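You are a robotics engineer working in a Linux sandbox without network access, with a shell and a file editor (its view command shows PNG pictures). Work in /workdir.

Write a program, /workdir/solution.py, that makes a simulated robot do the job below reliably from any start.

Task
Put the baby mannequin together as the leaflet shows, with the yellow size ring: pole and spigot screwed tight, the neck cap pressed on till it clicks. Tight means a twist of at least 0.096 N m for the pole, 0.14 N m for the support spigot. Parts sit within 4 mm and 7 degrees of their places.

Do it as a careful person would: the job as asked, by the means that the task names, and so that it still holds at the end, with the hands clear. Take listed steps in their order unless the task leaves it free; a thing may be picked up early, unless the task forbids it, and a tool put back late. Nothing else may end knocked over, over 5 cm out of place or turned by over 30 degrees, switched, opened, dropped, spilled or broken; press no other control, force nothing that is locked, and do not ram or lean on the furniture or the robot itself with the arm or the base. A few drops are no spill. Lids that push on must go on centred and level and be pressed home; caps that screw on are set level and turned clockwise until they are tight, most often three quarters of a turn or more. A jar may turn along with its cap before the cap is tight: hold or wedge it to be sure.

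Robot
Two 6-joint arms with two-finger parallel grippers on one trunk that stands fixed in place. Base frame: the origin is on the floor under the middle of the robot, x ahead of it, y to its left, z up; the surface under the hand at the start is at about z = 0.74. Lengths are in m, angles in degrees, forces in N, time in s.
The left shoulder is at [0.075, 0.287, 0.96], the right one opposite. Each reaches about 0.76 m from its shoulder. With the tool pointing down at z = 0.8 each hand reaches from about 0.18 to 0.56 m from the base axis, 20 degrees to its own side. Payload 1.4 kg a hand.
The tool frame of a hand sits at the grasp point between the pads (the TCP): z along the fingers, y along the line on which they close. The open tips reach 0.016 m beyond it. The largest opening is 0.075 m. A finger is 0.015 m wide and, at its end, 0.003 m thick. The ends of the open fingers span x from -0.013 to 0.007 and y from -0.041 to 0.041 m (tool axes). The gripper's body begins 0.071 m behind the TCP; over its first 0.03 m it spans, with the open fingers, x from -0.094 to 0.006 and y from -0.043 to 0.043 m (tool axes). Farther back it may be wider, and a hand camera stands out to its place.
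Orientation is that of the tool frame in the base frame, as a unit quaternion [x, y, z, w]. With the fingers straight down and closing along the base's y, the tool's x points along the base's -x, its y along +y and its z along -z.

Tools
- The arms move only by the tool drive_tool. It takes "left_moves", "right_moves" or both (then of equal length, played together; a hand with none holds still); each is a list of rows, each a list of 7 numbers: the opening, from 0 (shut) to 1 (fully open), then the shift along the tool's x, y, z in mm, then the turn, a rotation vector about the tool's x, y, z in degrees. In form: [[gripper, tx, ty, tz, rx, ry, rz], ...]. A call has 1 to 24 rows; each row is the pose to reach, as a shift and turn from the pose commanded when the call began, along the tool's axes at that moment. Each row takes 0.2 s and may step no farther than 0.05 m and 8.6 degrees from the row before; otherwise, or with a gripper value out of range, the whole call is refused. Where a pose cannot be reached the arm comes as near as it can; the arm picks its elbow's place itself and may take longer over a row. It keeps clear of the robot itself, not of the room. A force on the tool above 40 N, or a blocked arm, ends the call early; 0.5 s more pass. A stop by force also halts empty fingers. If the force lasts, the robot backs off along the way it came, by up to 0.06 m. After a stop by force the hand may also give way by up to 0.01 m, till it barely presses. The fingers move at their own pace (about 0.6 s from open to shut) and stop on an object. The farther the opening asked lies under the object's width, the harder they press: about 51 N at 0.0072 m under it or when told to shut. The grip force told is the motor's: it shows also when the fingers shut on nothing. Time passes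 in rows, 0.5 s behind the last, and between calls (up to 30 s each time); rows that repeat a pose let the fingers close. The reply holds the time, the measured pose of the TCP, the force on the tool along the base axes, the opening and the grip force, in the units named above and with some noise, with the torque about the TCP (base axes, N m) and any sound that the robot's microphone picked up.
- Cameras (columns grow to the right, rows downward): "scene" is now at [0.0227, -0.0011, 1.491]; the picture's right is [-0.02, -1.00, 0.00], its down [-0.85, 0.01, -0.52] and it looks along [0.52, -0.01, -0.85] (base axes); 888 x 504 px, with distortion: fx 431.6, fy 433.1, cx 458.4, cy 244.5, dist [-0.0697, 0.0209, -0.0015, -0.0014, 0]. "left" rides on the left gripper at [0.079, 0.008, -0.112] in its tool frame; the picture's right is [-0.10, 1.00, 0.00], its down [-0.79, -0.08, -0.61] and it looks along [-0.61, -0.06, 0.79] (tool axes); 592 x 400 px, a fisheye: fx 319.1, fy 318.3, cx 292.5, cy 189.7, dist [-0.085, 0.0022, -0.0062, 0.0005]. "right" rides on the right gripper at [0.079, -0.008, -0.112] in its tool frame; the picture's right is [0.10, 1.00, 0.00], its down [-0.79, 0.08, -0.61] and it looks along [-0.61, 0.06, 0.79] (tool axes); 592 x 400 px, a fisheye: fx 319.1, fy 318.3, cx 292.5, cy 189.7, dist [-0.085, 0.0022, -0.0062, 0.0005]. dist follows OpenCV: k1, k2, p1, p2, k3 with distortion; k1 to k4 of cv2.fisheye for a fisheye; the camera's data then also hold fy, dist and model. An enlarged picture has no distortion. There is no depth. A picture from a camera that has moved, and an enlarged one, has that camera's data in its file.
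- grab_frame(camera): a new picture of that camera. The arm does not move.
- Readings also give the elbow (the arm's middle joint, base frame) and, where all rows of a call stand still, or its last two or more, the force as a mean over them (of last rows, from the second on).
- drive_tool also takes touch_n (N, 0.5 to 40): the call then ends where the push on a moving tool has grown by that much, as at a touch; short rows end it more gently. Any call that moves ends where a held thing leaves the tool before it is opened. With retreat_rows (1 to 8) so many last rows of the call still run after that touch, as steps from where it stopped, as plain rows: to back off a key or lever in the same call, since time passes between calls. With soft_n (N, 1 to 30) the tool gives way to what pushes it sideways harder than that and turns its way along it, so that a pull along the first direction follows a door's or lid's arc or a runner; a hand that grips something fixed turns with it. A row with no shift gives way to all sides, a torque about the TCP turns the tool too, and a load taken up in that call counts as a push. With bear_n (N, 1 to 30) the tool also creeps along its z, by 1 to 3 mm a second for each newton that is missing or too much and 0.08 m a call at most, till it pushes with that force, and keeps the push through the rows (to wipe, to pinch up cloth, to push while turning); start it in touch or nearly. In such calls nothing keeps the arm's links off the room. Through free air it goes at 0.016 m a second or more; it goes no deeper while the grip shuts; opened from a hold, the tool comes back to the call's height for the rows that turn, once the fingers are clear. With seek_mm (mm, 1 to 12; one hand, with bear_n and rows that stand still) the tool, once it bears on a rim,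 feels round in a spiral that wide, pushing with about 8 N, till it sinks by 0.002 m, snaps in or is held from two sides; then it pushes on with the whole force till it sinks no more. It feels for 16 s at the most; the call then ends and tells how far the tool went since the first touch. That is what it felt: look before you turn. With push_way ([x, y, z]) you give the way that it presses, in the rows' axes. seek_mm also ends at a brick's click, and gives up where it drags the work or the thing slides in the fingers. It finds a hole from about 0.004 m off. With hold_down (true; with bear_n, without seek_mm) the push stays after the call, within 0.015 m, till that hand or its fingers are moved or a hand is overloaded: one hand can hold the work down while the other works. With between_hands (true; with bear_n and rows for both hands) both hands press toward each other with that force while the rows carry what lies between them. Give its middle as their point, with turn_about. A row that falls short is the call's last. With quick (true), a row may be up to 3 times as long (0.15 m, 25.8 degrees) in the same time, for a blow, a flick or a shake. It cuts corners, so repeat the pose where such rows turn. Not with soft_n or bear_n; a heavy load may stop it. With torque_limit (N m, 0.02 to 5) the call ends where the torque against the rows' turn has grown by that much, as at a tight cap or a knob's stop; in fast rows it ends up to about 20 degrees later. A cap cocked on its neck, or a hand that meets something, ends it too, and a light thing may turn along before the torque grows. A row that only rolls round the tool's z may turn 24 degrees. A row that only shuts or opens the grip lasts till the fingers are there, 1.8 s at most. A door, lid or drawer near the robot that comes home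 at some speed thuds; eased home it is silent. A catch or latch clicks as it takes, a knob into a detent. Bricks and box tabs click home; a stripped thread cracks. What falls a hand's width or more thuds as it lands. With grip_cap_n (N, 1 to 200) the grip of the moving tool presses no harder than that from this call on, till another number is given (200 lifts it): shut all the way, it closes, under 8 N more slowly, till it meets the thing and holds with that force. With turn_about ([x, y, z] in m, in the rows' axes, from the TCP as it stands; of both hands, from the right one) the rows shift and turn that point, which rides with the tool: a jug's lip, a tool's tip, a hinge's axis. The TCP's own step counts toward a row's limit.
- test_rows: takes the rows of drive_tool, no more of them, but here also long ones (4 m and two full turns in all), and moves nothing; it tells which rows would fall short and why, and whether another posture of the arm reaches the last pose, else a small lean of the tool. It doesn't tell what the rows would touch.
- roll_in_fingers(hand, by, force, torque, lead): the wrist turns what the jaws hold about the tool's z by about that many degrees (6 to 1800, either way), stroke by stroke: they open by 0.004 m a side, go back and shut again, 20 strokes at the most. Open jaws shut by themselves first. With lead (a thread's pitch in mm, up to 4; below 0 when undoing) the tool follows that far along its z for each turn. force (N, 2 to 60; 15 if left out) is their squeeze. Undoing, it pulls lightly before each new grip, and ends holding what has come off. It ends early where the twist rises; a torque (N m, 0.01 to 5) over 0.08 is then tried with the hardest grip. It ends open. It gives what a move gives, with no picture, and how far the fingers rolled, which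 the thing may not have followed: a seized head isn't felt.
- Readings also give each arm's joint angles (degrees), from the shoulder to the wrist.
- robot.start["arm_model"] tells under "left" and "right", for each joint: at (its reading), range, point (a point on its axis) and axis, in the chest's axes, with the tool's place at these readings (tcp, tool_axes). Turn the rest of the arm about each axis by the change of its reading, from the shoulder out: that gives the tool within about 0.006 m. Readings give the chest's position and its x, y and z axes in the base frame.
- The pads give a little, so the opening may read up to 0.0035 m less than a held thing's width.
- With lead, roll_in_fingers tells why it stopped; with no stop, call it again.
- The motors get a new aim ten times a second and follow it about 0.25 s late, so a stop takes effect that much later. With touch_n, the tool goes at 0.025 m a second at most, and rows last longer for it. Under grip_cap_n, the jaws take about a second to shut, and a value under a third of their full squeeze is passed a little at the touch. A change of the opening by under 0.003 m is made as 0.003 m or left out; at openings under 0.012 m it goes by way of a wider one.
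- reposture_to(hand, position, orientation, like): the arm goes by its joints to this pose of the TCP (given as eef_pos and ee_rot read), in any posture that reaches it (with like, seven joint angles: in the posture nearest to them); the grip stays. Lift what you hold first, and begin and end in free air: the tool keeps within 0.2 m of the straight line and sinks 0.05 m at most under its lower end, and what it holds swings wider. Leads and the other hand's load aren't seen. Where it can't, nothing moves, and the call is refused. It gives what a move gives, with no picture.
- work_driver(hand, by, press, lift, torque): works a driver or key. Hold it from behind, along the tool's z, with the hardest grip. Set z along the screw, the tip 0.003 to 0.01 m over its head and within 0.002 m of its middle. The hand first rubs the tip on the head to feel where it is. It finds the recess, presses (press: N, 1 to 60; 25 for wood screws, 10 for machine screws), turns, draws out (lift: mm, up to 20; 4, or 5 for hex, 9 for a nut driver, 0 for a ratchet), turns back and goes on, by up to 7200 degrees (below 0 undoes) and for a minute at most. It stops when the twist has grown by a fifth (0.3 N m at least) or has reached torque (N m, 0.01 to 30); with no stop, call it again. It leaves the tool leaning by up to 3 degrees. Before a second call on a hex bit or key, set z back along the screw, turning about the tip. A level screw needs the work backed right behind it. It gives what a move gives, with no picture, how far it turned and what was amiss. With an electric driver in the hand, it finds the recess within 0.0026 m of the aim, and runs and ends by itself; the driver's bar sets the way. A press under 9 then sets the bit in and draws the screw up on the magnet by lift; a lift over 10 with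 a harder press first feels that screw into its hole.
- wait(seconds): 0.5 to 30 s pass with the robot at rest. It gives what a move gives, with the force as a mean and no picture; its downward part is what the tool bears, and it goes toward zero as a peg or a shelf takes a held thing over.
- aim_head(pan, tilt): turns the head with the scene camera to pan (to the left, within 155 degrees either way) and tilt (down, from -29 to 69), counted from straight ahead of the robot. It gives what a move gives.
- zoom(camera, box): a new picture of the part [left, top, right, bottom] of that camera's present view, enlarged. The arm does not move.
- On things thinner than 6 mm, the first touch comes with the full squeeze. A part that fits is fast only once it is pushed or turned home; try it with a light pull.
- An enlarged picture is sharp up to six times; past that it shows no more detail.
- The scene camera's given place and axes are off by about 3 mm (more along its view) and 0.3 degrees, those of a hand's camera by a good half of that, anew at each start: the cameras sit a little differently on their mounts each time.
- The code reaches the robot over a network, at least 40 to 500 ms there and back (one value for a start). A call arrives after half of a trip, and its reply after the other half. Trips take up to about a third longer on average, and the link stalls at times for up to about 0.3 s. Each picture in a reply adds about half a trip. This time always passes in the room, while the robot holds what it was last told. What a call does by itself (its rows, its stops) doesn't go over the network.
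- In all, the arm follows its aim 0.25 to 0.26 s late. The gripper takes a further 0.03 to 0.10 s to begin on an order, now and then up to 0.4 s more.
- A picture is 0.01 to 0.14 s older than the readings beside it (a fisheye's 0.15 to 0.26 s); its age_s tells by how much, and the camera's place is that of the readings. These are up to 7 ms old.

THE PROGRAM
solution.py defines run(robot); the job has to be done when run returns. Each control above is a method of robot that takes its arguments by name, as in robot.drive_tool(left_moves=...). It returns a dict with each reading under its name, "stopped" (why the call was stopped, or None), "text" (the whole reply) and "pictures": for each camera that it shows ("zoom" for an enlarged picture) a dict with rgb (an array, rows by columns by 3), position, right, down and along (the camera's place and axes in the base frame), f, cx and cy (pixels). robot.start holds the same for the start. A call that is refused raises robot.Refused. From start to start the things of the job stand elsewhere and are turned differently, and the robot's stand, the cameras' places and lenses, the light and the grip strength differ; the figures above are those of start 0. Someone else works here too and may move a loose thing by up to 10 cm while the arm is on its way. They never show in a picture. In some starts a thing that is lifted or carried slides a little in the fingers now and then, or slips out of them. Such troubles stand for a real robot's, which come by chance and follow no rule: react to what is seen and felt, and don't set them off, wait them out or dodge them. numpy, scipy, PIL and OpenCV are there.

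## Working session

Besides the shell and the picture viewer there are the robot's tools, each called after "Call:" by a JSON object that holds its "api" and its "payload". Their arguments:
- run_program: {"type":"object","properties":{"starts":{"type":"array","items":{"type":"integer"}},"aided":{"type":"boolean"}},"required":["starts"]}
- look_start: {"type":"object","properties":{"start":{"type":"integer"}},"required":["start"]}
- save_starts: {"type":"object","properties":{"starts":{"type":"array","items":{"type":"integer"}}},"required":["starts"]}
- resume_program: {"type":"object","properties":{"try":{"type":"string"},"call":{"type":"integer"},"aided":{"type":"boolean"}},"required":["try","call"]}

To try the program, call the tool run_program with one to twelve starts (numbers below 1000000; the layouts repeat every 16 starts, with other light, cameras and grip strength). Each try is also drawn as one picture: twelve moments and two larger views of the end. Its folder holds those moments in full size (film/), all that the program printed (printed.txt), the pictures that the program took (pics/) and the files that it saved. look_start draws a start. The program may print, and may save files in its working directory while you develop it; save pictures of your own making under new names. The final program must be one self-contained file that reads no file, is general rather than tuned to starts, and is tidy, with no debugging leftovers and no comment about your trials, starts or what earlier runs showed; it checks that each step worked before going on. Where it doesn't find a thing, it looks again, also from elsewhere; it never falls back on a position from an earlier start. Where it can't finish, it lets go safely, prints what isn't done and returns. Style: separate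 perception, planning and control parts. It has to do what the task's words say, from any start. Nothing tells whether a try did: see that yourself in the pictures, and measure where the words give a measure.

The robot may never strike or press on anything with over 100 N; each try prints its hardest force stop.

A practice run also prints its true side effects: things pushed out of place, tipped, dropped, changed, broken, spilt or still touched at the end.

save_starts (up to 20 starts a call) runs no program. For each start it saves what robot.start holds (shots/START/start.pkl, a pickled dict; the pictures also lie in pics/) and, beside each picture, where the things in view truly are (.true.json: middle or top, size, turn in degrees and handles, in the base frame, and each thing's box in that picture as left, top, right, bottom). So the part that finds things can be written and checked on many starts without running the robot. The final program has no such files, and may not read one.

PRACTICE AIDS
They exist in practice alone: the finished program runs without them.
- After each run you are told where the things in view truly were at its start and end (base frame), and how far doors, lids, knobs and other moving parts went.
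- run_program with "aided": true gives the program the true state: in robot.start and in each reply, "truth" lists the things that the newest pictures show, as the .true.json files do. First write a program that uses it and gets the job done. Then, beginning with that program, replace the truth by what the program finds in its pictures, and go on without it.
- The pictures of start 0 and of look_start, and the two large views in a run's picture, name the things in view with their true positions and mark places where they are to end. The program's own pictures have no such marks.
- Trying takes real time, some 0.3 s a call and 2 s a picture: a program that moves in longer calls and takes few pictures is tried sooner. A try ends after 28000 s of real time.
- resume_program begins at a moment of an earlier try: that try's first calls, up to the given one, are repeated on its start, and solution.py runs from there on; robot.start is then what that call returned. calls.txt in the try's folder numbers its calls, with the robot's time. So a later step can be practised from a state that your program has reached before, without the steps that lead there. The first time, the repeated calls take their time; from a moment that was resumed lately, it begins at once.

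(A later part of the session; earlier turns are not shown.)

```bash
cd /workdir && wc -l src/*.py && cat src/00_head.py src/10_shapes.py src/15_parts.py src/16_rests.py
```

```text
   108 src/00_head.py
   117 src/10_shapes.py
    85 src/15_parts.py
    25 src/16_rests.py
   312 src/20_fit.py
    91 src/40_kin.py
   181 src/45_hand.py
   251 src/46_find.py
   194 src/47_cell.py
   104 src/50_room.py
    91 src/52_grasps.py
    44 src/53_joints.py
   402 src/55_plans.py
   189 src/60_motion.py
   149 src/65_insert.py
   254 src/70_skills.py
   168 src/80_job.py
  2765 total
"""Puts the baby mannequin together as its leaflet shows."""
import contextlib
import copy
import functools
import itertools
from collections import Counter

import cv2
import numpy as np
from scipy.sparse.csgraph import dijkstra
from scipy.spatial import cKDTree
from scipy.spatial.distance import cdist
from scipy.spatial.transform import Rotation

TABLE_Z = 0.74
MM = 0.001
DEG = np.pi / 180
EX, EY, UP = np.eye(3)
HANDS = ("left", "right")


class Trouble(Exception):
    """A step did not work out."""


class Stopped(Trouble):
    """The robot ended a move early."""


# ======================================================================================
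# Geometry
# ======================================================================================

def norm(v, axis=-1):
    return np.linalg.norm(v, axis=axis)


def unit(v):
    v = np.asarray(v, float)
    return v / np.maximum(norm(v), 1e-12)[..., None]


def rot(vector):
    return cv2.Rodrigues(np.asarray(vector, float))[0]


def rotvec(R):
    return Rotation.from_matrix(R).as_rotvec()


def pose(R=None, p=(0, 0, 0)):
    T = np.eye(4)
    if R is not None:
        T[:3, :3] = R
    T[:3, 3] = p
    return T


def shift(v):
    return pose(None, v)


def turn(vector, about=(0, 0, 0)):
    R = rot(vector)
    return pose(R, about - R @ about)


def inv(T):
    return pose(T[:3, :3].T, -T[:3, :3].T @ T[:3, 3])


def apply(T, points):
    return np.asarray(points) @ T[:3, :3].T + T[:3, 3]


def twist(T):
    return np.r_[T[:3, 3], rotvec(T[:3, :3])]


def untwist(v):
    return pose(rot(v[3:]), v[:3])


def angle(a, b):
    return np.arctan2(norm(np.cross(a, b)), np.dot(a, b))


def swing(a, b):
    """The rotation vector of the shortest turn from direction a to direction b."""
    return unit(np.cross(a, b)) * angle(a, b)


def blend(A, B, t):
    R = A[:3, :3] @ rot(t * rotvec(A[:3, :3].T @ B[:3, :3]))
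    return pose(R, (1 - t) * A[:3, 3] + t * B[:3, 3])


def heading(azimuth):
    return np.array([np.cos(azimuth), np.sin(azimuth), 0.0])


def wrap(a, period=2 * np.pi):
    return (a + period / 2) % period - period / 2


def yaw_of(T):
    return np.arctan2(T[1, 0], T[0, 0])


# ======================================================================================
# Shapes of the things (all measures in mm)
# ======================================================================================

TABLE, CREAM, WOOD, YELLOW, BLUE, BOARD, BLACK, STEEL, PAPER, OTHER = range(10)


def loft(material, sections, sides=32, power=2.0, at=np.eye(4)):
    """A solid through sections (radius, z) or (half length, half width, z), from below."""
    t = np.arange(sides) * 2 * np.pi / sides
    x, y = (np.sign(c) * np.abs(c) ** (2 / power) for c in (np.cos(t), np.sin(t)))
    rings = [np.c_[s[0] * x, s[-2] * y, np.full(sides, s[-1])] for s in sections]
    return material, apply(at, np.array(rings) * MM)


def rod(material, sections, **more):
    """A loft that is closed at both ends."""
    return loft(material, [(0, sections[0][-1]), *sections, (0, sections[-1][-1])], **more)


def block(material, sections, x=0.0, y=0.0, at=np.eye(4)):
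    """A solid through rectangular sections (half length, half width, z) round (x, y)."""
    sections = [(0, 0, sections[0][2]), *sections, (0, 0, sections[-1][2])]
    corners = ((1, 1), (-1, 1), (-1, -1), (1, -1))
    rings = [[(x + i * a, y + j * b, z) for i, j in corners] for a, b, z in sections]
    return material, apply(at, np.array(rings) * MM)


def box(material, xs, ys, zs, at=np.eye(4)):
    a, b = (xs[1] - xs[0]) / 2, (ys[1] - ys[0]) / 2
    return block(material, [(a, b, z) for z in zs], np.mean(xs), np.mean(ys), at)


class Shape:
    """A mesh of four-sided faces that knows its outline from any viewpoint."""

    def __init__(self, *solids):
        quads, materials, owners, edges, pairs = [], [], [], [], []
        for number, (material, rings) in enumerate(solids):
            low, high = rings[:-1], rings[1:]
            faces = np.stack([low, np.roll(low, -1, 1), np.roll(high, -1, 1), high], 2)
            faces = faces.reshape(-1, 4, 3)
            sides = {}
            for i, face in enumerate(np.round(faces * 1e6).astype(int).tolist(), len(owners)):
                for k in range(4):
                    a, b = tuple(face[k - 1]), tuple(face[k])
                    if a != b:
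                        sides.setdefault((min(a, b), max(a, b)), []).append(i)
            edges += [ends for ends, both in sides.items() if len(both) == 2]
            pairs += [both for both in sides.values() if len(both) == 2]
            quads.append(faces)
            materials += [material] * len(faces)
            owners += [number] * len(faces)
        self.solids = [rings.reshape(-1, 3) for _, rings in solids]
        self.quads = q = np.concatenate(quads)
        self.material, self.owner = np.array(materials), np.array(owners)
        self.edges, self.pairs = np.array(edges) * 1e-6, np.array(pairs)
        areas = np.cross(q[:, 2] - q[:, 0], q[:, 3] - q[:, 1]) / 2
        self.normals, self.areas, self.middles = unit(areas), norm(areas), q.mean(1)
        bend = (self.normals[self.pairs[:, 0]] * self.normals[self.pairs[:, 1]]).sum(1)
        self.sharp = bend < np.where(self.material[self.pairs[:, 0]] == CREAM, 0.45, 0.65)
        self.corners = np.unique(q.reshape(-1, 3).round(6), axis=0)
        self.centre = (self.corners.min(0) + self.corners.max(0)) / 2
        self.radius = norm(self.corners - self.centre).max()

    def cast(self, eye, rays):
        """Distance along each unit ray to the first face, and that face (-1: none)."""
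        depth, face = np.full(len(rays), np.inf), np.full(len(rays), -1)
        along = rays @ (self.centre - eye)
        near = np.flatnonzero(norm(self.centre - eye) ** 2 - np.maximum(along, 0) ** 2
                              < self.radius ** 2)
        if len(near):
            height = ((self.middles - eye) * self.normals).sum(1)
            front = np.flatnonzero(height < 0)
            q = self.quads[front] - eye
            walls = np.cross(q, np.roll(q, -1, 1)).astype(np.float32)
            d = rays[near].astype(np.float32)
            inside = d @ walls[:, 0].T <= 1e-10
            for k in (1, 2, 3):
                inside &= d @ walls[:, k].T <= 1e-10
            i, j = np.nonzero(inside)
            i, j = near[i], front[j]
            t = height[j] / np.minimum((rays[i] * self.normals[j]).sum(1), -1e-9)
            order = np.argsort(-t)
            depth[i[order]], face[i[order]] = t[order], j[order]
        return depth, face

    def outline(self, eye, step):
        """Points on the silhouette and the creases, their directions, and which are creases."""
        front = ((eye - self.middles) * self.normals).sum(1) > 0
        a, b = front[self.pairs].T
        chosen = np.flatnonzero((a != b) | (self.sharp & a))
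        start, run = self.edges[chosen, 0], np.diff(self.edges[chosen], axis=1)[:, 0]
        lengths = norm(np.cross(run, unit(start - eye)))
        ends = np.cumsum(lengths)
        marks = np.arange(step / 2, ends[-1], step) if len(ends) else np.zeros(0)
        i = np.searchsorted(ends, marks)
        points = start[i] + run[i] * (1 - (ends[i] - marks) / lengths[i])[:, None]
        return points, unit(run[i]), (a & b)[chosen[i]]

    def surface(self, count):
        """Points spread over the faces, and the face of each."""
        ends = np.cumsum(self.areas)
        faces = np.searchsorted(ends, (np.arange(count) + 0.5) * ends[-1] / count)
        s, t = ((np.arange(count)[:, None] * [0.7549, 0.5698]) % 1).T[:, :, None]
        q = self.quads[faces]
        t = np.where(norm(q[:, 0] - q[:, 1])[:, None] < 1e-9, np.sqrt(t), t)
        t = np.where(norm(q[:, 2] - q[:, 3])[:, None] < 1e-9, 1 - np.sqrt(t), t)
        low, high = q[:, 0] + s * (q[:, 1] - q[:, 0]), q[:, 3] + s * (q[:, 2] - q[:, 3])
        return low + t * (high - low), faces



@functools.cache
def cloud(shape, spacing=2.5 * MM):
    return shape.surface(min(int(shape.areas.sum() / spacing ** 2), 20000))[0]

def ring(material, sections, sides=32):
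    return loft(material, sections + sections[:1], sides)


def torso(sections):
    return rod(CREAM, sections, sides=48, power=2.4)


def tenon(z):
    return block(WOOD, [(25, 14, z), (25, 14, z + 19.7), (22.1, 11.1, z + 24)])


def slots(x, top):
    """The two upright T-slots on opposite sides, their back faces at a distance x."""
    walls = []
    for at in (np.eye(4), turn(UP * np.pi)):
        walls += [box(STEEL, (x - 3, x), (-14, 14), (top - 35, top), at),
                  box(STEEL, (x, x + 7.9), (-14, 14), (top - 35, top - 31), at)]
        for side in (1, -1):
            walls += [box(STEEL, (x, x + 7.9), sorted((side * 8.5, side * 14)), (top - 31, top), at),
                      box(STEEL, (x + 5, x + 7.9), sorted((side * 4.5, side * 8.5)), (top - 31, top), at)]
    return walls


# The sections of a mannequin arm: offset from the tab's face, half length, half width, height.
LIMB = np.array([(59.8, 15.5, 16.9, -106.5), (55.2, 18.9, 19.8, -89), (41.9, 22.3, 23.2, -39.4),
                 (31.4, 24.2, 25.2, -1), (29.1, 22.5, 23.9, 17.5), (25.1, 17.2, 20.1, 30.2),
                 (18.6, 9, 11.7, 38.7)])


def limb():
    material, rings = rod(CREAM, LIMB[:, 1:].tolist(), sides=24)
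    rings[:, :, 0] += np.r_[LIMB[0, 0], LIMB[:, 0], LIMB[-1, 0]][:, None] * MM
    return material, rings


def stud(z, top):
    return rod(STEEL, [(3.4, z), (3.4, top - 2), (2.2, top)], sides=16)


SHAPES = {
    "foot": Shape(rod(BLACK, [(85, 0), (85, 8.5), (83.8, 10)], sides=64),
                  rod(STEEL, [(11.8, 10), (11.8, 22)]), stud(22, 33)),
    "cover": Shape(ring(STEEL, [(12.5, 0), (27, 0), (27, 9), (20, 9), (20, 12), (12.5, 12)], 40)),
    "pole": Shape(loft(STEEL, [(0, 14), (4.2, 14), (4.2, 0), (8.9, 0), (8.9, 55), (0, 55)]), stud(55, 66)),
    "yellow": Shape(ring(YELLOW, [(9.4, 0), (17, 0), (17, 18), (9.4, 18)])),
    "blue": Shape(ring(BLUE, [(9.4, 0), (17, 0), (17, 18), (9.4, 18)])),
    "spigot": Shape(loft(BLACK, [(0, 12), (4.2, 12), (4.2, 0), (13.4, 0), (13.4, 20), (0, 20)]),
                    rod(STEEL, [(10, 20), (10, 49.8), (6.6, 54)])),
    "hip": Shape(torso([(77.7, 55.3, 62), (78.3, 58.1, 79.5), (75.3, 59.3, 110.3)]), tenon(110.3),
                 *[rod(CREAM, [(28.9, 32.8, 0), (31.4, 44.3, 62)], at=shift(EX * side * 47 * MM))
                   for side in (1, -1)]),
    "waist": Shape(torso([(75.1, 59, 0), (74.7, 60.1, 25), (73.4, 59.2, 50), (72.3, 57.3, 70.3)]),
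                   tenon(70.3)),
    "chest": Shape(torso([(72.2, 57.2, 0), (73.3, 55.4, 29), (74.4, 50.3, 60), (74.1, 43.2, 82.4),
                          (69.4, 38.2, 95.4), (38.9, 28.1, 115.3)]),
                   rod(WOOD, [(14.9, 115.3), (14.9, 132.8), (12.1, 137)]), *slots(75.3, 85)),
    "arm": Shape(limb(), box(STEEL, (0, 3), (-7.4, 7.4), (0, 27))),
    "neck": Shape(rod(CREAM, [(27.1, 0), (26.8, 34)], sides=40),
                  rod(STEEL, [(5.9, 34), (5.9, 41.6), (4.5, 43)], sides=20)),
    "cap": Shape(rod(WOOD, [(27.5, 0), (27.5, 9.7)], sides=40),
                 rod(WOOD, [(10, 9.7), (10, 15), (11.5, 18), (12.2, 21), (11.5, 24.2), (10.3, 27)], sides=24)),
    "board": Shape(box(BOARD, (-70, 70), (-30, 30), (0, 11.2)),
                   *[rod(BOARD, [(3.8, 11.2), (3.8, 23), (2.8, 24)], sides=16, at=shift(EX * side * 38 * MM))
                     for side in (1, -1)]),
    "holder": Shape(box(BLACK, (-60, 60), (-45, 45), (0, 6.3)),
                    box(BLACK, (-11.4, 11.4), (-13.2, 13.2), (6.3, 148.6)), *slots(16, 155)),
    "leaflet": Shape(box(PAPER, (0, 3), (-213, 213), (2, 306), turn(EY * 31 * DEG)),
                     box(PAPER, (0, 190), (-213, 213), (0, 3))),
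}

MASSES = {"foot": 0.8, "cover": 0.05, "pole": 0.05, "yellow": 0.01, "spigot": 0.05, "hip": 0.2, "waist": 0.15,
          "chest": 0.2, "arm": 0.05, "neck": 0.02, "cap": 0.02}

# The sections of a finger in the tool frame: z, from x, to x, thickness.
FINGER = np.array([(-54, -60, 12, 18.5), (-40, -42.3, 10.7, 14.4), (-20, -31, 8.7, 8), (0, -18.4, 6.5, 4.8),
                   (13, -7.6, 6.2, 3.2), (16, -4.4, 6.1, 2.3)])


def finger(side):
    """One finger with its gripping face at y = 0."""
    rings = [[(high, t, z), (low, t, z), (low, 0, z), (high, 0, z)] for z, low, high, t in FINGER]
    rings = np.array([[np.mean(rings[0], 0)] * 4, *rings, [np.mean(rings[-1], 0)] * 4]) * MM
    return Shape((BLACK, rings if side > 0 else (rings * [1, -1, 1])[:, ::-1]))


def resting(shape, down):
    """The pose in which a shape lies on the table with this side down, its middle over the origin."""
    R = rot(swing(down, -UP)) if down[2] < 0.999 else rot(EX * np.pi)
    middle = R @ shape.centre
    return pose(R, (-middle[0], -middle[1], TABLE_Z - (shape.corners @ R[2]).min()))


def lying(shape, roll):
    """The same for a long shape that lies on its side, rolled so far."""
    downs = [heading(roll) * np.cos(a) + UP * np.sin(a) for a in np.arange(-35, 36) * DEG]
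    weight = np.average(shape.middles, 0, shape.areas)
    return resting(shape, min(downs, key=lambda down: ((shape.corners - weight) @ down).max()))


RESTS = {name: [resting(SHAPES[name], -UP)] for name in SHAPES}
RESTS.update({name: [lying(SHAPES[name], 0)] for name in ("pole", "spigot")})
RESTS["arm"] = [lying(SHAPES["arm"], roll * DEG) for roll in range(0, 360, 30)]

# In how many ways a thing that is not round looks the same about its z.
SYMMETRY = {"hip": 2, "waist": 2, "chest": 2, "board": 2, "holder": 2, "arm": 1, "leaflet": 1}
LYING = ("arm", "pole", "spigot")
RINGS = ("cover", "yellow")
FLAT = ("foot", "holder", "board", "yellow", "blue", "cover")
```

```bash
cd /workdir && cat src/40_kin.py src/45_hand.py src/50_room.py
```

```text
# ======================================================================================
# Planning: the arm's linkage
# ======================================================================================

def rotations(axis, angles):
    """Rotation matrices about one axis, for an array of angles."""
    K = np.cross(np.eye(3), axis)
    angles = np.asarray(angles)[..., None, None]
    return np.eye(3) + np.sin(angles) * K + (1 - np.cos(angles)) * (K @ K)


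def poses(R, p):
    T = np.zeros(np.broadcast_shapes(R.shape[:-2], np.shape(p)[:-1]) + (4, 4))
    T[..., :3, :3], T[..., :3, 3], T[..., 3, 3] = R, p, 1
    return T


def leaning(azimuth, tilt):
    """The tool's axes when it points down, tipped by tilt toward azimuth, its camera behind."""
    return rotations(UP, azimuth) @ rotations(EY, -np.asarray(tilt)) @ np.diag([-1.0, 1, -1])


class Linkage:
    """The six joints of one arm, about its shoulder. Works on single postures and on arrays."""
    POINTS = np.array([(0, 0, 0), (20, 0, 0), (20, 0, 264), (-40, 0, 509), (-40, 0, 583), (-40, 0, 583)]) * MM
    TCP = np.array([44, 0, 166.3]) * MM

    def __init__(self, side, ranges):
        self.side = side
        self.low, self.high = np.radians(np.delete(np.array(ranges), 2, 0)).T
        self.axes = np.array([-side * UP, EY, EY, EY, -side * EX, EY])
        self.rest = np.array([[1.0, 0, 0], [0, 0, -side], [0, side, 0]])
        self.tool = pose(self.rest, self.POINTS[5] + self.rest @ self.TCP)

    def frames(self, q):
        """How each of the six links has moved from its place at all angles zero."""
        q, T, links = np.asarray(q), np.eye(4), []
        for i, (point, axis) in enumerate(zip(self.POINTS, self.axes)):
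            R = rotations(axis, q[..., i])
            T = T @ poses(R, point - R @ point)
            links.append(T)
        return links

    def forward(self, q):
        return self.frames(q)[5] @ self.tool

    def jacobian(self, q):
        links = self.frames(q)
        tcp = (links[5] @ self.tool)[:3, 3]
        axes = np.array([T[:3, :3] @ axis for T, axis in zip(links, self.axes)])
        points = np.array([apply(T, point) for T, point in zip(links, self.POINTS)])
        return np.r_[np.cross(axes, tcp - points).T, axes.T]

    def inverse(self, T):
        """The posture with the elbow up; not a number where the pose is out of reach."""
        R = T[..., :3, :3]
        wrist = T[..., :3, 3] - R @ self.TCP
        azimuth = np.arctan2(wrist[..., 1], wrist[..., 0])
        M = rotations(UP, -azimuth) @ R @ self.rest.T
        s = -self.side
        pitch = np.arctan2(M[..., 0, 1] * s, M[..., 2, 1] * s) % (2 * np.pi)
        roll = np.arctan2(M[..., 1, 0] * s, -M[..., 1, 2] * s)
        (_, shoulder, elbow, knuckle, centre, _) = self.POINTS
        upper, fore, last = norm(elbow - shoulder), norm(knuckle - elbow), norm(centre - knuckle)
        x = np.hypot(wrist[..., 0], wrist[..., 1]) - shoulder[0] - last * np.sin(pitch)
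        z = wrist[..., 2] - last * np.cos(pitch)
        c = (x * x + z * z - upper ** 2 - fore ** 2) / (2 * upper * fore)
        bend = np.arccos(np.where(np.abs(c) <= 1, c, np.nan))
        lift = np.arctan2(x, z) - np.arctan2(fore * np.sin(bend), upper + fore * c)
        bend = bend + angle(knuckle - elbow, UP)
        return np.stack([s * azimuth, lift, bend, pitch - lift - bend,
                         np.arccos(np.clip(M[..., 1, 1], -1, 1)), roll], -1)

    def margin(self, q):
        """How far a posture is from the joints' ends and from the stretched arm."""
        ends = np.minimum(q - self.low, self.high - q).min(-1)
        return np.nan_to_num(np.minimum(ends, (q[..., 2] - 24 * DEG) / 2), nan=-1.0)

    def weight(self, q):
        """Roughly the torque that gravity puts on each joint."""
        links = self.frames(q)
        masses = [(1, (20, 0, 130), 1.4), (2, (-20, 0, 390), 1.0), (3, (-40, 0, 565), 0.8),
                  (5, (-40, -81 * self.side, 583), 0.6)]
        torques = np.zeros(6)
        for link, centre, mass in masses:
            centre = apply(links[link], np.array(centre) * MM)
            for j in range(link + 1):
                lever = centre - apply(links[j], self.POINTS[j])
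                torques[j] += np.cross(lever, -9.81 * mass * UP) @ links[j][:3, :3] @ self.axes[j]
        return torques

# ======================================================================================
# Perception: where a hand truly is
# ======================================================================================

def balls(*rows):
    return np.array(rows, float).reshape(-1, 4) * MM


def chain_of_balls(a, b, radius, count):
    return balls(*[(*p, radius) for p in np.linspace(a, b, count)])


# Balls (x, y, z, radius) that cover the links, the gripper's body and one finger.
LINK_BALLS = {1: chain_of_balls((20, 0, 100), (20, 0, 264), 48, 4),
              2: chain_of_balls((-40, 0, 290), (-40, 0, 509), 42, 7),
              3: balls((-40, 0, 545, 38), (-40, 0, 583, 38), (-70, 0, 583, 38), (-100, 0, 583, 38))}
PALM_BALLS = np.r_[balls(*[(x, y, -88, 19) for x in (-77, -44, -11) for y in (-27, 0, 27)]),
                   balls((-44, 0, -115, 36), (-44, 0, -145, 36), (83, 0, -117, 22)),
                   chain_of_balls((0, 0, -130), (55, 0, -125), 14, 4)]
FINGER_BALLS = np.concatenate([chain_of_balls((low + r, r, z), (6.5 - r, r, z), r, count)
                               for z, low, r, count in ((14, -5, 1.8, 3), (9, -9.5, 2, 4), (3, -14, 2.3, 4),
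                                                        (-4, -19, 2.7, 4), (-12, -25, 3.4, 4),
                                                        (-22, -32, 4.5, 4), (-33, -40, 6, 4),
                                                        (-46, -56, 8.5, 4), (-62, -94, 12, 5))])
FINGERS = {side: finger(side) for side in (1, -1)}
PALM = Shape(box(BLACK, (-94, 12), (-62, 62), (-100, -55)),
             rod(BLACK, [(38, -200), (38, -100)], sides=12, at=shift(EX * -44 * MM)))
CAMERA = Shape(box(BLACK, (62, 96), (-24, 24), (-130, -94)), box(BLACK, (-10, 62), (-14, 14), (-142, -114)))
LINKS = {1: Shape(rod(OTHER, [(50, 0), (50, 310)], sides=10, at=shift(EX * 20 * MM))),
         2: Shape(rod(OTHER, [(46, 250), (46, 550)], sides=10, at=shift(EX * -40 * MM))),
         3: Shape(box(OTHER, (-130, 0), (-40, 40), (509, 622)))}
OPEN = 0.075


def tool_balls(opening):
    side = FINGER_BALLS + (0, min(opening, OPEN) / 2, 0, 0)
    return np.r_[PALM_BALLS, side, side * (1, -1, 1, 1)]


class Hand:
    """An arm's readings, and a running estimate of how the true arm differs from them.

    The differences are: an offset of each joint, a shift and turn of the shoulder, the joints'
    give under weight, their backlash, a shift of the tool, and a rest that fades with travel.
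    """
    OFFSET, SHOULDER, GIVE, LASH, TOOL, REST = (slice(6 * i, 6 * i + 6) for i in range(6))
    USUAL = np.r_[0, 0.008, -0.005, 0.045, 0, 0, 0.011, 0, -0.003, 0, -0.018, 0,
                  0, 0.001, 0.001, 0.011, 0.011, 0, -0.0023, -0.0015, 0, -0.0013, -0.002, -0.0015,
                  np.zeros(12)]
    SPREAD = np.r_[0.015, 0.018, 0.02, 0.035, 0.035, 0.04, 0.008, 0.005, 0.005, 0.005, 0.008, 0.004,
                   1e-6, 0.001, 0.002, 0.008, 0.008, 1e-6, [0.001] * 6,
                   [0.0007] * 3, [0.003] * 3, [0.001] * 3, [0.003] * 3]

    def __init__(self, name, start):
        self.name, self.side = name, 1 if name == "left" else -1
        self.linkage = Linkage(self.side, start["arm_model"][name]["range"])
        self.shoulder = shift(np.round(start["chest position"], 3) + (0.06, 0.3 * self.side, 0))
        self.errors, self.covariance = self.USUAL.copy(), np.diag(self.SPREAD ** 2)
        self.q, self.lash, self.load = None, np.zeros(6), None
        self.tool = Frame(np.eye(4))
        self.fingers = [Body("finger", FINGERS[side], np.eye(4), self.tool) for side in (1, -1)]
        self.palm = Body("palm", PALM, np.eye(4), self.tool)
        self.camera = Body("camera", CAMERA, np.eye(4), self.tool)
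        self.links = {i: Body("link", shape, np.eye(4)) for i, shape in LINKS.items()}
        self.read(start)
        self.mount = inv(self.told(self.q)) @ View.told(start["pictures"][name])

    def told(self, q):
        """The tool's pose as the motors give it."""
        return self.shoulder @ self.linkage.forward(q)

    def read(self, reply):
        """Takes in a reply, merging its joint angles and its tool pose."""
        q = np.radians(np.delete(reply[self.name + "_joint angles"], 2))
        T, J = self.told(q), self.linkage.jacobian(q)
        R = Rotation.from_quat(reply[self.name + "_ee_rot"]).as_matrix()
        miss = np.r_[reply[self.name + "_eef_pos"] - T[:3, 3], rotvec(R @ T[:3, :3].T)]
        weights = np.repeat([0.12 * MM, 0.06 * DEG], 3) ** -2.0
        q += np.linalg.solve((J.T * weights) @ J + np.eye(6) / (0.06 * DEG) ** 2, J.T @ (weights * miss))
        if self.q is not None:
            step = q - self.q
            self.lash = np.clip(self.lash + step / (0.15 * DEG), -1, 1)
            fade = np.ones(len(self.errors))
            fade[self.REST] = np.exp(-max(np.abs(step).max() - 0.1 * DEG, 0) / 0.5)
            self.errors *= fade
            self.covariance = self.covariance * np.outer(fade, fade) + np.diag((1 - fade ** 2) * self.SPREAD ** 2)
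        self.q, self.width = q, reply[self.name + "_width"]
        self.squeeze = reply[self.name + "_finger_force"]
        self.force = np.array(reply.get(self.name + "_mean force", reply[self.name + "_force"]))
        self._place()

    def _place(self):
        self.tool.T = self.true(self.q)
        for body, side in zip(self.fingers, (1, -1)):
            body.T = shift(EY * side * self.width / 2)
        frames = self.linkage.frames(self.actual())
        for i, body in self.links.items():
            body.T = self.base() @ frames[i]

    def bodies(self):
        return [*self.fingers, self.palm, self.camera, *self.links.values()]

    def base(self):
        return self.shoulder @ untwist(self.errors[self.SHOULDER])

    def bias(self, q):
        """The true joint angles less the read ones."""
        e = self.errors
        return e[self.OFFSET] + e[self.GIVE] * self.torque(q) + e[self.LASH] * self.lash

    def torque(self, q):
        return self.linkage.weight(q) + self.load_torque(q)

    def load_torque(self, q):
        """What the weight of the thing held puts on the joints."""
        if self.load is None:
            return np.zeros(6)
        lever = self.linkage.forward(q)[:3, :3] @ apply(self.load.T, self.load.shape.centre)
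        weight = -9.81 * MASSES[self.load.name] * UP
        return self.linkage.jacobian(q).T @ np.r_[weight, np.cross(lever, weight)]

    def jacobian(self, point):
        """How a point of the tool shifts, and how the tool turns, with each joint."""
        J = np.kron(np.eye(2), self.base()[:3, :3]) @ self.linkage.jacobian(self.actual())
        J[:3] += np.cross(J[3:].T, self.tool.T[:3, :3] @ np.asarray(point, float)).T
        return J

    def true(self, q):
        e = self.errors
        return self.base() @ self.linkage.forward(q + self.bias(q)) @ untwist(e[self.TOOL] + e[self.REST])

    def rough(self, T):
        """The true joint angles for true tool poses."""
        return self.linkage.inverse(inv(self.base()) @ T)

    def solve(self, T):
        """The readings at which the tool truly has this pose."""
        e = self.errors
        actual = self.rough(T @ inv(untwist(e[self.TOOL] + e[self.REST])))
        if self.margin(actual) < -0.5 * DEG:
            raise Trouble("a pose is out of reach")
        return actual - self.bias(actual - self.bias(actual))

    def margin(self, actual):
        return self.linkage.margin(actual - self.errors[self.OFFSET])

    def _sensitivity(self):
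        """How the tool's pose, along its own axes, depends on the differences."""
        actual, base = self.actual(), np.eye(6)
        T = self.linkage.forward(actual)
        J = self.linkage.jacobian(actual)
        base[:3, 3:] = np.cross(np.eye(3), T[:3, 3]).T
        into_tool = np.kron(np.eye(2), T[:3, :3].T)
        return np.c_[into_tool @ np.c_[J, base, J * self.torque(self.q), J * self.lash], np.eye(6), np.eye(6)]

    def prior(self):
        G = self._sensitivity()
        return Prior(self.tool, G @ self.covariance @ G.T + np.diag(np.repeat([0.2 * MM, 0.04 * DEG], 3) ** 2))

    def learn(self, prior, spread):
        """Takes in the pose, and its covariance, that a fit has given the tool."""
        gain = self.covariance @ self._sensitivity().T @ prior.information
        self.errors = self.errors + gain @ prior.miss()
        self.covariance = self.covariance - gain @ (np.linalg.inv(prior.information) - spread) @ gain.T
        self._place()

    def doubt(self):
        """How far off the estimate of the grasp point may be."""
        G = self._sensitivity()[:3]
        return np.sqrt(np.trace(G @ self.covariance @ G.T))

    def actual(self):
        return self.q + self.bias(self.q)

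    def balls(self, actual, on_tool):
        """The centres of the balls that cover the arm at true joint angles, and their radii."""
        frames = self.linkage.frames(actual)
        sets = [(frames[i], b) for i, b in LINK_BALLS.items()] + [(frames[5] @ self.linkage.tool, on_tool)]
        centres = [b[:, :3] @ np.swapaxes(T[..., :3, :3], -1, -2) + T[..., None, :3, 3] for T, b in sets]
        return apply(self.base(), np.concatenate(centres, -2)), np.concatenate([b[:, 3] for _, b in sets])

# ======================================================================================
# Planning: clearance and paths
# ======================================================================================

def cover_balls(shape, T):
    """Balls that cover a shape's surface, in the frame where it has the pose T."""
    spacing = np.sqrt(shape.areas.sum() / 160)
    points = apply(T, cloud(shape, spacing))
    return np.c_[points, np.full(len(points), 0.3 * spacing)]


class Room:
    """What one arm has to keep clear of: the table, the things, the other arm and the stand."""
    FAR = 0.04
    STAND = np.array([0.16, 0.92])
    LEVERS = np.array([0.5, 0.5, 0.45, 0.25, 0.2, 0.15])

    def __init__(self, hand, table, bodies, other=None):
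        self.hand, self.table, self.other = hand, table, other
        self.heights = table.unknown_heights()
        points = [apply(b.world(), cloud(b.shape)) for b in bodies] + [np.zeros((1, 3))]
        self.tree = cKDTree(np.concatenate(points), balanced_tree=False)

    def gaps(self, actual, on_tool):
        """For each posture, the least gap to the table, and that to anything else."""
        centres, radii = self.hand.balls(actual, on_tool)
        x, y, z = np.moveaxis(centres, -1, 0)
        gaps = np.full(x.shape, self.FAR)
        for chosen in (radii < 0.015, radii >= 0.015):
            reach = self.FAR + radii[chosen].max()
            gaps[..., chosen] = self.tree.query(centres[..., chosen, :], distance_upper_bound=reach)[0]
        gaps = np.minimum(gaps, z - self.heights[self.table.index(centres)])
        stand = np.minimum(np.maximum(x - self.STAND[0], z - self.STAND[1]), np.hypot(x, y) - 0.12)
        stand[..., :len(LINK_BALLS[1])] = np.inf
        gaps = (np.minimum(gaps, stand) - radii).min(-1)
        if self.other is not None:
            big = radii > 0.008
            distance = norm(centres[..., big, None, :] - self.other[:, :3]) - radii[big, None] - self.other[:, 3]
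            gaps = np.minimum(gaps, distance.min((-1, -2)))
        return (z - radii).min(-1) - TABLE_Z, np.minimum(gaps, self.FAR)

    def gap(self, actual, on_tool):
        return np.minimum(*self.gaps(actual, on_tool))

    def route(self, goal, opening, wanted=0.02):
        """True postures that lead to the goal and keep the wanted gap; a load stays over the table."""
        hand, load, random = self.hand, self.hand.load, np.random.default_rng(0)
        start, on_tool = hand.actual(), tool_balls(hand.width if load else opening)
        if load:
            on_tool = np.r_[on_tool, cover_balls(load.shape, load.T)]
        bulky = bool(load) and load.shape.radius > 0.085
        A, B = hand.base() @ hand.linkage.forward(np.array([start, goal]))
        ends = self.gap(np.array([start, goal]), on_tool) - 1.5 * MM

        def passable(a, b, wanted):
            way = np.linspace(a, b, int(self._length(a, b) / 0.012) + 2)
            need = np.minimum(wanted, np.minimum(ends[0] + 0.15 * self._length(way, start),
                                                 ends[1] + 0.15 * self._length(way, goal)))
            if load:
                T = hand.base() @ hand.linkage.forward(np.r_[way, [start, goal]]) @ load.T
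                inside, rise = self.table.inside[self.table.index(T[:, :3, 3])], T[:, 2, 2]
                if (inside.min() < min(*inside[-2:], 0.05) - 0.01
                        or bulky and rise.min() < min(*rise[-2:], np.cos(12 * DEG)) - 0.01):
                    return False
            return all((self.gap(way[k::3], on_tool) >= need[k::3]).all() for k in range(min(3, len(way))))

        if passable(start, goal, wanted):
            return [goal]
        nodes = np.array([start, goal])
        for count, share in ((400, 1.0), (1200, 0.7), (2500, 0.45)):
            nodes = np.r_[nodes, self._stations(A, B, count, not bulky, random, on_tool, share * wanted)]
            lengths = cdist(nodes * self.LEVERS, nodes * self.LEVERS) + 0.04
            checked = set()
            for _ in range(250):
                before = dijkstra(lengths, indices=0, return_predecessors=True)[1]
                if before[1] < 0:
                    break
                path = [1]
                while path[-1]:
                    path.append(before[path[-1]])
                for a, b in zip(path, path[1:]):
                    if (a, b) not in checked and not passable(nodes[a], nodes[b], share * wanted):
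                        lengths[a, b] = lengths[b, a] = np.inf
                        break
                    checked.add((a, b))
                else:
                    return list(nodes[path[-2::-1]])
        raise Trouble("found no free way for the arm")

    def _length(self, a, b):
        return norm((a - b) * self.LEVERS)

    def _stations(self, A, B, count, may_tip, random, on_tool, wanted):
        """Free postures scattered about the way between two poses."""
        t = random.uniform(-0.3, 1.3, count).clip(0, 1)
        near = random.choice([0.25, 0.6, 1.0], count)[:, None]
        R = A[:3, :3] @ Rotation.from_rotvec(t[:, None] * rotvec(A[:3, :3].T @ B[:3, :3])).as_matrix()
        turns = random.normal(0, 0.4, (count, 3)) * near * (may_tip, may_tip, 1)
        p = A[:3, 3] + t[:, None] * (B - A)[:3, 3]
        p += near * random.uniform((-0.2, -0.15, -0.08), (0.08, 0.15, 0.3), (count, 3))
        actual = self.hand.rough(poses(Rotation.from_rotvec(turns).as_matrix() @ R, p))
        actual = actual[self.hand.margin(actual) > 3 * DEG][:count // 4]
        return actual[self.gap(actual, on_tool) > wanted] if len(actual) else actual
```

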